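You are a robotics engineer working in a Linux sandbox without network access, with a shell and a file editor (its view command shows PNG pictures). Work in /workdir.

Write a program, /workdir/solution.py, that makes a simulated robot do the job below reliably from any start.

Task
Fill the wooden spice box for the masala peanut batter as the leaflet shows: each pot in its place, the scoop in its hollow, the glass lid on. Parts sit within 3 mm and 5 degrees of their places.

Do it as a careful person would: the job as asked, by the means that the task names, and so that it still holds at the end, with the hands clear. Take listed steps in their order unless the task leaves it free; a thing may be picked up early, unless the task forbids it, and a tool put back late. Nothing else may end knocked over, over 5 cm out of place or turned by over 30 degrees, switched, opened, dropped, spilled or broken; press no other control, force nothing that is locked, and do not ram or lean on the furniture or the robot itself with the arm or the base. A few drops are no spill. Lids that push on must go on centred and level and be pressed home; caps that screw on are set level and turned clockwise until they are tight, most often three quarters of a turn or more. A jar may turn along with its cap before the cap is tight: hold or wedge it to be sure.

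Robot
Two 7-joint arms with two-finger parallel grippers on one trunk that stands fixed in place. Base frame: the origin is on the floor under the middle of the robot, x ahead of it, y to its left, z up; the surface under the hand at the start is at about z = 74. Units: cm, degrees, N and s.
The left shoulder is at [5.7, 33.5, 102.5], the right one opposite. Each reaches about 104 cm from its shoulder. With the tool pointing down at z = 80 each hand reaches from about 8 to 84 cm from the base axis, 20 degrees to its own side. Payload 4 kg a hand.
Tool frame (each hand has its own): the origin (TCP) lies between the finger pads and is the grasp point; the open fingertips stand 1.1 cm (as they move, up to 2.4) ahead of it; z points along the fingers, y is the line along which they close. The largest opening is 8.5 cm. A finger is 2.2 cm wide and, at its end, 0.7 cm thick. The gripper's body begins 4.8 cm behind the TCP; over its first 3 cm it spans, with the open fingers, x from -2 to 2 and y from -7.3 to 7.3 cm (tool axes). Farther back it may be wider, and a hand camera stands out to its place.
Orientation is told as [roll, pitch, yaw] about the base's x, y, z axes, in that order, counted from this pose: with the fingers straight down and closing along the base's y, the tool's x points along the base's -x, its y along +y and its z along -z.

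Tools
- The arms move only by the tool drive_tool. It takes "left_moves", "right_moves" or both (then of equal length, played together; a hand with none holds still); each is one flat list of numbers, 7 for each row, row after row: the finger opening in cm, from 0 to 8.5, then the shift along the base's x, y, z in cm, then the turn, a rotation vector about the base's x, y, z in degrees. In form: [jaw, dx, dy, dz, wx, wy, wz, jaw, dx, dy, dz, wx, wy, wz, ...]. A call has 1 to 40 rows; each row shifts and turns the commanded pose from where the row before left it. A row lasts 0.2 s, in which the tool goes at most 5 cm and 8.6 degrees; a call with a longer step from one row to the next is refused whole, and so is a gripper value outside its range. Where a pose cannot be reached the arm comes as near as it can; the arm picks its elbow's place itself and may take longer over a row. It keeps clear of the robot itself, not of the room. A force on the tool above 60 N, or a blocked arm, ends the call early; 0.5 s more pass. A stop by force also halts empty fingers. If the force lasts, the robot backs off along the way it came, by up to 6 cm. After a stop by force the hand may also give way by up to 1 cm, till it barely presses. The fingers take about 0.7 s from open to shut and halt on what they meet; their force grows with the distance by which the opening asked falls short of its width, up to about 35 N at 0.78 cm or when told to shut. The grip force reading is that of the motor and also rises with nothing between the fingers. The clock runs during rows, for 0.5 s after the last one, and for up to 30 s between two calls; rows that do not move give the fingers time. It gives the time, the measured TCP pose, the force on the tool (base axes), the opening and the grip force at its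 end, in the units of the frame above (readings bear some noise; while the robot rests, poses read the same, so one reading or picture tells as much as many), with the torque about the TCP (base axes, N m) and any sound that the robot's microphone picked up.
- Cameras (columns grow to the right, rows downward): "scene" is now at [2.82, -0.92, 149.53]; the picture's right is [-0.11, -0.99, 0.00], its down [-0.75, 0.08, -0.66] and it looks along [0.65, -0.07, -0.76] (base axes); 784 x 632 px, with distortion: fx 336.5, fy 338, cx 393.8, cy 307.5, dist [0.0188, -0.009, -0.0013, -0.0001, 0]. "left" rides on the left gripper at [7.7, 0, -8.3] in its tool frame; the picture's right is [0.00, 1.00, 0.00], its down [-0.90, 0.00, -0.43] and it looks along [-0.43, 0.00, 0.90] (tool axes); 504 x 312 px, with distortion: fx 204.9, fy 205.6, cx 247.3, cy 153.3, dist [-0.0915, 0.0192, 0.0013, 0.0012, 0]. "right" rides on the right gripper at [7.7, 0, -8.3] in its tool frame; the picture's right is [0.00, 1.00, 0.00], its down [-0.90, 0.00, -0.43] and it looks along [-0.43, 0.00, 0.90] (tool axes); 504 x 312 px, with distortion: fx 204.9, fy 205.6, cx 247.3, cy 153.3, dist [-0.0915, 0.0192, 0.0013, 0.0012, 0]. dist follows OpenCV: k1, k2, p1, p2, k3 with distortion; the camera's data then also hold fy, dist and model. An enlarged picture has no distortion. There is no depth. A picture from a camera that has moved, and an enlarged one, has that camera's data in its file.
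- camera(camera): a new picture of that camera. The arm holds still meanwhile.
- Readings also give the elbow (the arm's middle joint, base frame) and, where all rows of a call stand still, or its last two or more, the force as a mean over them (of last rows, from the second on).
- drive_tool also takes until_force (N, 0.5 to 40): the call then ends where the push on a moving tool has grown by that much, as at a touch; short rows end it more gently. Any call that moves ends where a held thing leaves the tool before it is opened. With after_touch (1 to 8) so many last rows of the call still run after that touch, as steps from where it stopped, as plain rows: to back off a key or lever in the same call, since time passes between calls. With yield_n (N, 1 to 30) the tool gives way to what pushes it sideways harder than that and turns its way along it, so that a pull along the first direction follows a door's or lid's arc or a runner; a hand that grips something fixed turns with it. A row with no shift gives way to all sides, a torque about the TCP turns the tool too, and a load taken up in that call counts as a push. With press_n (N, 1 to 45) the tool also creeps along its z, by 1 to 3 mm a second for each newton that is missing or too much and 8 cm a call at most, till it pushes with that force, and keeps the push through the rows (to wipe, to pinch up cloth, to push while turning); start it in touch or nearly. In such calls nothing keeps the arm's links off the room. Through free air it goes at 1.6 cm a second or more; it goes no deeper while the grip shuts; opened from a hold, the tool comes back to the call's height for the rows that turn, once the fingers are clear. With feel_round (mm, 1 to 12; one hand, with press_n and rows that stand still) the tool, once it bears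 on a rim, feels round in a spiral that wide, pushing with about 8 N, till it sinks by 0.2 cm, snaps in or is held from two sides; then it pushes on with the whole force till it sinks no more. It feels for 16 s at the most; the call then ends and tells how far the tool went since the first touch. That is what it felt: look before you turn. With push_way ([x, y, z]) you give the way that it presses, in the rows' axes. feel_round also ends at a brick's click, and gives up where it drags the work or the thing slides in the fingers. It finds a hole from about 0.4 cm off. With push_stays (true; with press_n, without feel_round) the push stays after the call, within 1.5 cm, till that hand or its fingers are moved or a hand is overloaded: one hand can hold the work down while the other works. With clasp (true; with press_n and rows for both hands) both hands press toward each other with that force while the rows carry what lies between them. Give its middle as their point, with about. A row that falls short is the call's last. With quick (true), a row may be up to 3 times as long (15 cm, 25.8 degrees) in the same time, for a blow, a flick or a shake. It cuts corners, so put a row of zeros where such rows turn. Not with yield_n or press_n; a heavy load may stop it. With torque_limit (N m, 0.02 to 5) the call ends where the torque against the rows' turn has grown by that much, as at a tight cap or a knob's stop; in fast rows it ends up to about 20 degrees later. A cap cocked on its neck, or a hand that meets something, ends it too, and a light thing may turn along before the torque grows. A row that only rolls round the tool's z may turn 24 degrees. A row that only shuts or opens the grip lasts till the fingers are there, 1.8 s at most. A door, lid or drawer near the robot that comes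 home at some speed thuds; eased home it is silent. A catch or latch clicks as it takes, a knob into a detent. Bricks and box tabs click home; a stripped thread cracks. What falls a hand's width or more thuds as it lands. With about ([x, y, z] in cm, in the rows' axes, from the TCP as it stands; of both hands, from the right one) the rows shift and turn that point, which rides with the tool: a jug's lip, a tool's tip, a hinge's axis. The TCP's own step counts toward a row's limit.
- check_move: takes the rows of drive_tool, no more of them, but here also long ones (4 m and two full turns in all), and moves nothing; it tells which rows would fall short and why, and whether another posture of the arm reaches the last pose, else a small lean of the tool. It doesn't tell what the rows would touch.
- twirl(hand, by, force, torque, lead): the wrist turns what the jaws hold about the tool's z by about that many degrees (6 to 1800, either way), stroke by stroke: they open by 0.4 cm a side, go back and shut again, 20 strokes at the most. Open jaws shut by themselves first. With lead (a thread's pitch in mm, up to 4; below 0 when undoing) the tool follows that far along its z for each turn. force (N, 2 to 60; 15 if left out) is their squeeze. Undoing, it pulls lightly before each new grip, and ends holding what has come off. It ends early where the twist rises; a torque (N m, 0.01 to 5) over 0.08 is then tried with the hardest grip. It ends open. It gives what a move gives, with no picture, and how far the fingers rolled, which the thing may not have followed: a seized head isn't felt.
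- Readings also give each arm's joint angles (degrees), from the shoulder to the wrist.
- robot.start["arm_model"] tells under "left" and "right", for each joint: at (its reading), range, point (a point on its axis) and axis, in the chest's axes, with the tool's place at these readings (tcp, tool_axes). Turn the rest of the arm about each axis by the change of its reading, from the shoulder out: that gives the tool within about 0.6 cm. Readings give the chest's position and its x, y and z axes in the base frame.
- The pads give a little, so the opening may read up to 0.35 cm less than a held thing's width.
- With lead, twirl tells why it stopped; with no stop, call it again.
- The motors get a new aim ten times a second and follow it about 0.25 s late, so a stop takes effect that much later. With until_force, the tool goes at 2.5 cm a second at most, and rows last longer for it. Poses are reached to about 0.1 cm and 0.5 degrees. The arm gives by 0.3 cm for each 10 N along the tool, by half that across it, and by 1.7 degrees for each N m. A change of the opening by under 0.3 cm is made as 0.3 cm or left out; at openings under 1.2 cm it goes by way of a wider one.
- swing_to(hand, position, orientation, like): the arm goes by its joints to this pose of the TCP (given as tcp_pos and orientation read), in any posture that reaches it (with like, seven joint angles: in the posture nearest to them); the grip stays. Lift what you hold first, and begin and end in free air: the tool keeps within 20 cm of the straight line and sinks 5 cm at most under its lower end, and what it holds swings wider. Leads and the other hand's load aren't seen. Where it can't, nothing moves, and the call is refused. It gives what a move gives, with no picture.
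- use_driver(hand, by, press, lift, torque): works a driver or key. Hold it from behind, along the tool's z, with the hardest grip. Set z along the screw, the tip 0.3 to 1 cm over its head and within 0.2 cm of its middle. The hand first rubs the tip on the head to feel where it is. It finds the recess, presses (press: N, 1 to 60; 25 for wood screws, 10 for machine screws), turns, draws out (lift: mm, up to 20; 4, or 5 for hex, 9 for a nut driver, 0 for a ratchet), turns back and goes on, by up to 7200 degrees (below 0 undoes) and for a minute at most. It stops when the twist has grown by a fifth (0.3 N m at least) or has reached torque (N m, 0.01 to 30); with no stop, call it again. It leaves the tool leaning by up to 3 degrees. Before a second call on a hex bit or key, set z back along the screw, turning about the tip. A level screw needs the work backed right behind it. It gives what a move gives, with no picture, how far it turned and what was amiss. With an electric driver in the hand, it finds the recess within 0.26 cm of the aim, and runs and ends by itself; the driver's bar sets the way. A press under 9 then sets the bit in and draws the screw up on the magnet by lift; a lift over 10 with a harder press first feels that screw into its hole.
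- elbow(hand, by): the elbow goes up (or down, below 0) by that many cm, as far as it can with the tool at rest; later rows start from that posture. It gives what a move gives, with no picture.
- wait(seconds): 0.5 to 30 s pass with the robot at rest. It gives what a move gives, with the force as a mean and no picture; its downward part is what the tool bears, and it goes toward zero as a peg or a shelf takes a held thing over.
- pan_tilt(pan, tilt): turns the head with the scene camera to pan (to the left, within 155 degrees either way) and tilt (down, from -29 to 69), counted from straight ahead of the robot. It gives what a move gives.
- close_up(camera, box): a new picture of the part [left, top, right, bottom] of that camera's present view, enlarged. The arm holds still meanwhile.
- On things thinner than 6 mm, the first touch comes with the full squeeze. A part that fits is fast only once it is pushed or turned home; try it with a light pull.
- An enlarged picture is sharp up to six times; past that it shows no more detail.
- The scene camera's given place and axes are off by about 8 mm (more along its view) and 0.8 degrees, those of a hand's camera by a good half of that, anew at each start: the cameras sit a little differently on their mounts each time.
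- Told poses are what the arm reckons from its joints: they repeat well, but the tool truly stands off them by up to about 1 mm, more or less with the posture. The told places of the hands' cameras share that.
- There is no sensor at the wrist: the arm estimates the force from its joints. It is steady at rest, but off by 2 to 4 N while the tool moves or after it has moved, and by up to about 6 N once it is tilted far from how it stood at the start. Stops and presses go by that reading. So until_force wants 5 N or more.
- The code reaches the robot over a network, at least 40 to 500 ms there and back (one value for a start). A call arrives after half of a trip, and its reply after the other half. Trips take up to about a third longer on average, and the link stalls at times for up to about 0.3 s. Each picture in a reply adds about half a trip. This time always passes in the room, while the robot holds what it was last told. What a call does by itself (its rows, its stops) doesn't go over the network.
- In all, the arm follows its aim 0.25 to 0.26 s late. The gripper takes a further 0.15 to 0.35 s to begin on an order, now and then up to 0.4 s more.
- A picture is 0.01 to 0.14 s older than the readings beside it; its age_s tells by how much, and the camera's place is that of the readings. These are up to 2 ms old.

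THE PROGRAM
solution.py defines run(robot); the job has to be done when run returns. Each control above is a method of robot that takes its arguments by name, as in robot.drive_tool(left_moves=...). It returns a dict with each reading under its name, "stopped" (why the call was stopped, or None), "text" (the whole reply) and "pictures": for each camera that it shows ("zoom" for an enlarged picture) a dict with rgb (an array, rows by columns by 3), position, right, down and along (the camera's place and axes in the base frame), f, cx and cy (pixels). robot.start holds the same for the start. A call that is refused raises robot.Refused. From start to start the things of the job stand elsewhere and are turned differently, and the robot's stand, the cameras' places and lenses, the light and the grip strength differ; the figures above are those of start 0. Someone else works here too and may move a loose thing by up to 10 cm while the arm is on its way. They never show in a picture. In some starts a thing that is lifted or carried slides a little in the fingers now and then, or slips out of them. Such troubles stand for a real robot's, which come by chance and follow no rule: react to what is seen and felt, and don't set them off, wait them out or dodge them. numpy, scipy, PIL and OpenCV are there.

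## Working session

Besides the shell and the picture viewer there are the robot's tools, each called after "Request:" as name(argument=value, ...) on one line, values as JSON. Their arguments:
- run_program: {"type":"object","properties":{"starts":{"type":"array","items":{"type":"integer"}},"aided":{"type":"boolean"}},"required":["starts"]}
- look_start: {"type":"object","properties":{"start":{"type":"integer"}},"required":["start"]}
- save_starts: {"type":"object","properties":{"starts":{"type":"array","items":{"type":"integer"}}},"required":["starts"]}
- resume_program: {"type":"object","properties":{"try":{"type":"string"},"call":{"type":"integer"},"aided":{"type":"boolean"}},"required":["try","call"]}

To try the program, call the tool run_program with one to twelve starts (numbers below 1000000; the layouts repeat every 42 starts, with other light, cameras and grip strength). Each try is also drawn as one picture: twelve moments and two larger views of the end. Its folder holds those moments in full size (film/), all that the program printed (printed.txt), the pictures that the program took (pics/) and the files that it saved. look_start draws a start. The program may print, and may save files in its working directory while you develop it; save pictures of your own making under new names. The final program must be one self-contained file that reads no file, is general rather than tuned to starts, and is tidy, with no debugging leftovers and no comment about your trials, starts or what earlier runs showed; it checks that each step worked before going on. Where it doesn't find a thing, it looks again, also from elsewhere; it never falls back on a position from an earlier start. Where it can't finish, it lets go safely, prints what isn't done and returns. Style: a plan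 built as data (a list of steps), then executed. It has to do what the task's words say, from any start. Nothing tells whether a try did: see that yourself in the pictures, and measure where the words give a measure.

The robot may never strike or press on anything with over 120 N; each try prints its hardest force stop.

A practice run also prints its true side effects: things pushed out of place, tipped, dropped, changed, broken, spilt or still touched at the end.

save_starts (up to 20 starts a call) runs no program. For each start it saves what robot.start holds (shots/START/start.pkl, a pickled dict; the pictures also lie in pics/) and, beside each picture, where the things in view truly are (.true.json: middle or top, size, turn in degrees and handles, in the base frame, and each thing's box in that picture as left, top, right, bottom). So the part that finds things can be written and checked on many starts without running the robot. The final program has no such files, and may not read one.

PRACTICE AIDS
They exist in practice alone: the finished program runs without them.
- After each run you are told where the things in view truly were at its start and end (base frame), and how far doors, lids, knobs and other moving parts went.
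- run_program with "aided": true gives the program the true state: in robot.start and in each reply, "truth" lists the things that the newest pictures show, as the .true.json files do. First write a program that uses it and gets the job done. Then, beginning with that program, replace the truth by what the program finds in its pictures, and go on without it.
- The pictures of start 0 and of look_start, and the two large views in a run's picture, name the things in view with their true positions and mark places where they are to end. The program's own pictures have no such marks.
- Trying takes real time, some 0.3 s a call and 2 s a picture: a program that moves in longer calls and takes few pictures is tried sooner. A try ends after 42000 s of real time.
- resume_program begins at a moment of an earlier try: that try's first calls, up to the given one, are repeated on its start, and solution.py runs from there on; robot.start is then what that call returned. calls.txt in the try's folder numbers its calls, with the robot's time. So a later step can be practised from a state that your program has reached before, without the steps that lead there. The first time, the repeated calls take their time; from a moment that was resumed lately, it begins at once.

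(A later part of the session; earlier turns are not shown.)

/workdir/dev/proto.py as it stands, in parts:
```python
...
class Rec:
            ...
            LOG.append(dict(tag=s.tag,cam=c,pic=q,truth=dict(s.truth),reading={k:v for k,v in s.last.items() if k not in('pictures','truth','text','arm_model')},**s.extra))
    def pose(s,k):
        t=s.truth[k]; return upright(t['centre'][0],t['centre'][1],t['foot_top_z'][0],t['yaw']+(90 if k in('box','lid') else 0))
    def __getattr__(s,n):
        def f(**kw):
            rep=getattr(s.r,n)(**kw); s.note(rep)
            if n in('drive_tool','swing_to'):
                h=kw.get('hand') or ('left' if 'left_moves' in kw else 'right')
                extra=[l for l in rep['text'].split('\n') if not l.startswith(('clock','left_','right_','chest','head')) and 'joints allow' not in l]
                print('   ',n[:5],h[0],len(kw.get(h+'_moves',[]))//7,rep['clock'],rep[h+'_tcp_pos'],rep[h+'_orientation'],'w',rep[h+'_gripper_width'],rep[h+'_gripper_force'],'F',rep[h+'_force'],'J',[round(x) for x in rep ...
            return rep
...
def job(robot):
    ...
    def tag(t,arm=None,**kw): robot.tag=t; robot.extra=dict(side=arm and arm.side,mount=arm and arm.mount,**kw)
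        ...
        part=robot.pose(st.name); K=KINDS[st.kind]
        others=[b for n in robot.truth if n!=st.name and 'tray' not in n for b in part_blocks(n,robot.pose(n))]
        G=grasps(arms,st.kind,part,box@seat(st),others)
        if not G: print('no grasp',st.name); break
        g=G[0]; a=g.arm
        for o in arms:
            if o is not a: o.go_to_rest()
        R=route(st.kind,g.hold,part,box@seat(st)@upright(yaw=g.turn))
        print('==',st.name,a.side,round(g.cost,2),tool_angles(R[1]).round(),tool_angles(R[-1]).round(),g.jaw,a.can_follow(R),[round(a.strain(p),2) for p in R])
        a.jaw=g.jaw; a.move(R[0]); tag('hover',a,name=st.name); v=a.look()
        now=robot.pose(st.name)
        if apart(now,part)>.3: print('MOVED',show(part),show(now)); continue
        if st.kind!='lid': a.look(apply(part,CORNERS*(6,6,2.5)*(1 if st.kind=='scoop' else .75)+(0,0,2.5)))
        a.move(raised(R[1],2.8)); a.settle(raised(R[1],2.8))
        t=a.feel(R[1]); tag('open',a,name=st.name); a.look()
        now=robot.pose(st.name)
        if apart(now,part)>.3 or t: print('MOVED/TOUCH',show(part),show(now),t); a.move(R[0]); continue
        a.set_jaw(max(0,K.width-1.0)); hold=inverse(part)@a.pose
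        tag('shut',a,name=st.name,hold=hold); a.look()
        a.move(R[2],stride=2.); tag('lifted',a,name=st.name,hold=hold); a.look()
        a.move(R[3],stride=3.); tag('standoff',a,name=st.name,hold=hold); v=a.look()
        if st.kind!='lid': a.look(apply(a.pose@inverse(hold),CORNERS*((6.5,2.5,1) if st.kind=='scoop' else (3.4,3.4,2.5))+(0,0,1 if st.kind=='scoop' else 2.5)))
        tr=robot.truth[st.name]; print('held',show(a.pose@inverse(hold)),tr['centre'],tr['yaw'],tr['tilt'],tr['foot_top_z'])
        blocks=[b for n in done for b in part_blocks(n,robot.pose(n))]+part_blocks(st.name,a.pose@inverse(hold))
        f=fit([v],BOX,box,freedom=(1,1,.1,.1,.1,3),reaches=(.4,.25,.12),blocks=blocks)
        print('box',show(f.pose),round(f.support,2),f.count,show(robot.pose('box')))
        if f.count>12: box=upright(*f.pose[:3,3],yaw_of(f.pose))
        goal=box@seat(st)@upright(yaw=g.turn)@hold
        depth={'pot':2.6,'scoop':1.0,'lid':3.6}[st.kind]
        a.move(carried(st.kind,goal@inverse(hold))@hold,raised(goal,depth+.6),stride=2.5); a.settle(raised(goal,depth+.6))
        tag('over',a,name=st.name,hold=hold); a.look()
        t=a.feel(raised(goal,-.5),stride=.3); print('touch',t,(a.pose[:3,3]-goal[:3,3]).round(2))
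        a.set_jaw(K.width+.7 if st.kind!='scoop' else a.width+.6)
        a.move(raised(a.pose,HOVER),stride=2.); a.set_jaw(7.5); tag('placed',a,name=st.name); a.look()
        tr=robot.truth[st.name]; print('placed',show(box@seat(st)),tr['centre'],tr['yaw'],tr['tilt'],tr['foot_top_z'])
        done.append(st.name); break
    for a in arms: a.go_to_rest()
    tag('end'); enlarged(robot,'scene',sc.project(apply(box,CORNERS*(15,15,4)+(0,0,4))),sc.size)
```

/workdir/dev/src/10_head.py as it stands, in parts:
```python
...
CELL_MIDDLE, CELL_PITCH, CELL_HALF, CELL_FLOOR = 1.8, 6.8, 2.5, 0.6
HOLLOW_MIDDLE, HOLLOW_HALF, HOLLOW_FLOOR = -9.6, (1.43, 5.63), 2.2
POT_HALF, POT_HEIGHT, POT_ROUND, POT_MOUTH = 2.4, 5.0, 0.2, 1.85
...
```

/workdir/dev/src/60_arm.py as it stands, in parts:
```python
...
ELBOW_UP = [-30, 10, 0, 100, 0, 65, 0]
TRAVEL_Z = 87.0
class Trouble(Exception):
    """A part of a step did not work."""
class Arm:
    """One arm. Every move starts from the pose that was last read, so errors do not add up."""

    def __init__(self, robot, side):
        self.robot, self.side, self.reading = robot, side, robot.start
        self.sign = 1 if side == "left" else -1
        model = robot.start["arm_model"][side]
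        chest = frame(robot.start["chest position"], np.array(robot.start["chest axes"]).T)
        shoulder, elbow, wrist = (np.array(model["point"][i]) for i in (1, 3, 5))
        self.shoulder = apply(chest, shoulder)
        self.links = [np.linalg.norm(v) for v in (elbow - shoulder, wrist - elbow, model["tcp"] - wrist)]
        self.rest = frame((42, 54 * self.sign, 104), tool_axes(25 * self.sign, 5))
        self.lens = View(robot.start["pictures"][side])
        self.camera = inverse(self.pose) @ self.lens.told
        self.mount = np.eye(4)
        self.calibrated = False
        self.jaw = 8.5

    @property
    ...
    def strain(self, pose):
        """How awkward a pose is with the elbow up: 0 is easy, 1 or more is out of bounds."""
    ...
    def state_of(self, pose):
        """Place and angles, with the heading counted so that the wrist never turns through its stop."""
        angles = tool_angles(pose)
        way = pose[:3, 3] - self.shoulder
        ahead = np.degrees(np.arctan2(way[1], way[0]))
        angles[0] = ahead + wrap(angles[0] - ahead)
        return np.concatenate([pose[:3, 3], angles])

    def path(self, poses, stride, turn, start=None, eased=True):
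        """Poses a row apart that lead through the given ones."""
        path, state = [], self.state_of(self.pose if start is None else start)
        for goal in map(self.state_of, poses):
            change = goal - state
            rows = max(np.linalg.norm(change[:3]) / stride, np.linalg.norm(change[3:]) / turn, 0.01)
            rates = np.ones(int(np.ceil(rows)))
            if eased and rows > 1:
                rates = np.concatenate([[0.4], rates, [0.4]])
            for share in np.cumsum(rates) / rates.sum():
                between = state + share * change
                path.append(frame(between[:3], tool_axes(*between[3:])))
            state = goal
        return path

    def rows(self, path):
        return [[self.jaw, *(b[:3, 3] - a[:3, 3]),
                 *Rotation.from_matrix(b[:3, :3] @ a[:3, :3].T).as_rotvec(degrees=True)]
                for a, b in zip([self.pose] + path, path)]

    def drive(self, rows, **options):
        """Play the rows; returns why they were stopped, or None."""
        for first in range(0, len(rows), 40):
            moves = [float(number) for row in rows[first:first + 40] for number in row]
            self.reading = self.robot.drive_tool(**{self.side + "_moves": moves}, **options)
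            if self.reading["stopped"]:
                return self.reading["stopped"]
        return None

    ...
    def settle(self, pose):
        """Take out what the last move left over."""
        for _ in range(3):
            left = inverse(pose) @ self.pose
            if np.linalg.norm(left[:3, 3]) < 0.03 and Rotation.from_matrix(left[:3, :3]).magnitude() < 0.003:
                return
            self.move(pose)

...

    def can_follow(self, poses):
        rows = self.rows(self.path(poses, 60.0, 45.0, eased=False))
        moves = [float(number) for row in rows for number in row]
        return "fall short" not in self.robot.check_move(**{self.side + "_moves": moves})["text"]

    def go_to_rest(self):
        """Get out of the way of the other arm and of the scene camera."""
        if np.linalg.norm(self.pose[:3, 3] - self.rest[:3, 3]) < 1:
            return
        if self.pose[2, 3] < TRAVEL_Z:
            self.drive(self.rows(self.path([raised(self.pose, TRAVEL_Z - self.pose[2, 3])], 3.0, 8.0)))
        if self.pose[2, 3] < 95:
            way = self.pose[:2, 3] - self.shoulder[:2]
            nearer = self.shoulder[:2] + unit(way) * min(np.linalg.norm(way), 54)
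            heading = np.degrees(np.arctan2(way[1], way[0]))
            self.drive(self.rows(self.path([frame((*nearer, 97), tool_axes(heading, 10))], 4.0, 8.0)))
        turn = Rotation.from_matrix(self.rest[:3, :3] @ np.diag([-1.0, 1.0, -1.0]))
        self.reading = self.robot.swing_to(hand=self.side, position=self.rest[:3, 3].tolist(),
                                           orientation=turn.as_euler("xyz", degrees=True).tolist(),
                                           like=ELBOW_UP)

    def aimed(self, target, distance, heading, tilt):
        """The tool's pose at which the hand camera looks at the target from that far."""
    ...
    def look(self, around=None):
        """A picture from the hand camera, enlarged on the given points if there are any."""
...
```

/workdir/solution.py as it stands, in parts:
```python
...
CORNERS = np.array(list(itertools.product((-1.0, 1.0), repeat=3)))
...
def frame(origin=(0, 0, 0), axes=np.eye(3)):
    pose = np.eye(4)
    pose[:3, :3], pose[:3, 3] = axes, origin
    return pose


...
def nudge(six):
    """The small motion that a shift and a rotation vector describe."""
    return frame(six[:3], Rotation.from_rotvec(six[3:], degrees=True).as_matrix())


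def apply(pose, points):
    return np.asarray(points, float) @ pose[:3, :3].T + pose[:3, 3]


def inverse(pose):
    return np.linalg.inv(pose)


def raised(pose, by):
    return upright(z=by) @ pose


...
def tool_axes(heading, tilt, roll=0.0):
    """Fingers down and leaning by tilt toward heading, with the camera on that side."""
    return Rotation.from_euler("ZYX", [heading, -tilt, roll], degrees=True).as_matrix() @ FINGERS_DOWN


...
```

View /workdir/pics/m2.png

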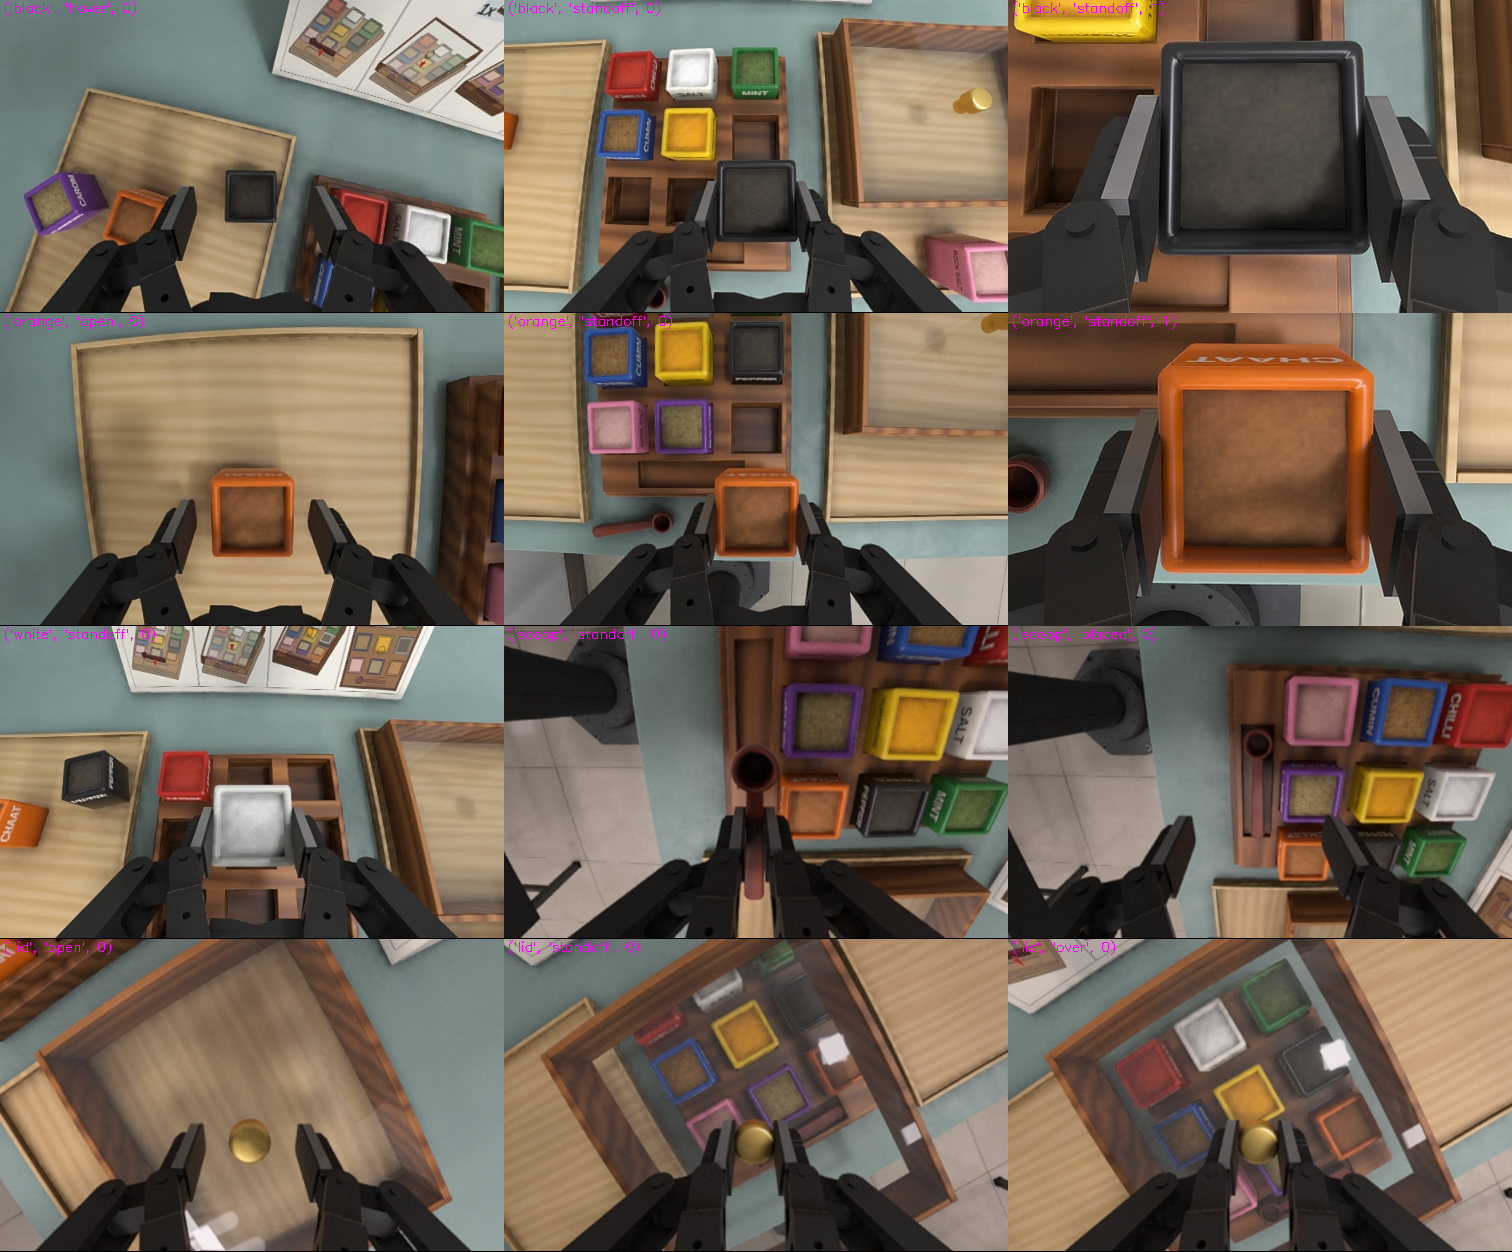

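```bash
cd /workdir/dev/src; python3 - <<'EOF'
s=open('10_head.py').read()
s=s.replace("(1.43, 5.63), 2.2","(1.43, 5.63), 2.6"); open('10_head.py','w').write(s)
s=open('60_arm.py').read()
s=s.replace('''"""One arm. Every move starts from the pose that was last read, so errors do not add up."""''','''"""One arm. pose is what it last read, aim what it was last commanded as far as that is known."""''')
s=s.replace('''        self.jaw = 8.5
''','''        self.aim, self.jaw = self.pose, 8.5
''')
s=s.replace("self.state_of(self.pose if start is None else start)","self.state_of(self.aim if start is None else start)")
s=s.replace("zip([self.pose] + path, path)","zip([self.aim] + path, path)")
a=s.index("    def drive("); b=s.index("    def can_follow")
s=s[:a]+'''    def drive(self, path, **options):
        """Follow the path a row for each pose; returns why that was stopped, or None."""
        for first in range(0, len(path), 40):
            part = path[first:first + 40]
            self.reading = self.robot.drive_tool(**self.moves(part), **options)
            left = inverse(part[-1]) @ self.pose
            six = np.concatenate([left[:3, 3], Rotation.from_matrix(left[:3, :3]).as_rotvec(degrees=True)])
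            if self.reading["stopped"]:
                self.aim = self.pose
                return self.reading["stopped"]
            # Small leftovers are mostly the joints' play, which differs from move to move.
            small = np.linalg.norm(six[:3]) < 0.35 and np.linalg.norm(six[3:]) < 1.3
            self.aim = part[-1] @ nudge(six * (0.3 if small else 1))
        return None

    def move(self, *poses, stride=4.0):
        """Go through free air."""
        stopped = self.drive(self.path(poses, stride, 8.0) + [poses[-1]])
        if stopped or np.linalg.norm(self.pose[:3, 3] - poses[-1][:3, 3]) > 0.8:
            raise Trouble(f"the {self.side} arm did not get where it was sent ({stopped})")

    def feel(self, pose, force=8.0, stride=0.4):
        """Go on to the pose until something is touched; says whether it was."""
        return bool(self.drive(self.path([pose], stride, 4.0, eased=False), until_force=force))

    def set_jaw(self, jaw):
        self.jaw = float(np.clip(jaw, 0, 8.5))
        self.drive([self.aim] * 3)

'''+s[b:]
a=s.index("    def rows("); b=s.index("    def drive(")
s=s[:a]+'''    def moves(self, path):
        rows = [[self.jaw, *(b[:3, 3] - a[:3, 3]),
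                 *Rotation.from_matrix(b[:3, :3] @ a[:3, :3].T).as_rotvec(degrees=True)]
                for a, b in zip([self.aim] + path, path)]
        return {self.side + "_moves": [float(number) for row in rows for number in row]}

'''+s[b:]
a=s.index("        rows = self.rows(self.path(poses, 60"); b=s.index("    def go_to_rest")
s=s[:a]+'''        reply = self.robot.check_move(**self.moves(self.path(poses, 60.0, 45.0, eased=False)))
        return "fall short" not in reply["text"]

'''+s[b:]
s=s.replace("self.drive(self.rows(self.path([raised(self.pose, TRAVEL_Z - self.pose[2, 3])], 3.0, 8.0)))","self.drive(self.path([raised(self.aim, TRAVEL_Z - self.aim[2, 3])], 3.0, 8.0))")
s=s.replace("self.drive(self.rows(self.path([frame((*nearer, 97), tool_axes(heading, 10))], 4.0, 8.0)))","self.drive(self.path([frame((*nearer, 97), tool_axes(heading, 10))], 4.0, 8.0))")
s=s.replace("""like=ELBOW_UP)
""","""like=ELBOW_UP)
        self.aim = self.pose
""")
open('60_arm.py','w').write(s)
s=open('../proto.py').read()
s=s.replace("; a.settle(raised(R[1],2.8))","").replace("; a.settle(raised(goal,depth+.6))","").replace("'scoop':1.0,","'scoop':0.6,")
s=s.replace("rep['stopped'] or '',extra or '')","(rep['stopped'] or '')[:60],[e for e in extra if not e.startswith('stopped in')] or '',s.inhand(h))")
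s=s.replace("    def pose(s,k):","""    def inhand(s,h):
        n=s.extra.get('name')
        if not n or n not in s.truth: return ''
        t=s.truth[n]; r=s.last
        tool=frame(r[h+'_tcp_pos'],Rotation.from_euler('xyz',r[h+'_orientation'],degrees=True).as_matrix()@np.diag([-1.,1,-1]))
        return 'T',t['centre'],t['yaw'],t['tilt'],'in',apply(inverse(tool),t['centre']).round(1).tolist()
    def pose(s,k):""")
s=s.replace("[round(a.strain(p),2) for p in R]","[round(float(a.strain(p)),2) for p in R]")
s=s.replace("        if st.kind!='lid': a.look(apply(part,CORNERS*(6,6,2.5)*(1 if st.kind=='scoop' else .75)+(0,0,2.5)))\n","        if st.kind=='scoop': a.look(apply(part,CORNERS*(6,6,2.5)+(0,0,2.5)))\n")
s=s.replace("tag('shut',a,name=st.name,hold=hold); a.look()","tag('shut',a,name=st.name,hold=hold)")
open('../proto.py','w').write(s)
EOF
cat [1-7]*.py ../proto.py > /workdir/solution.py
```

```text
(no output)
```

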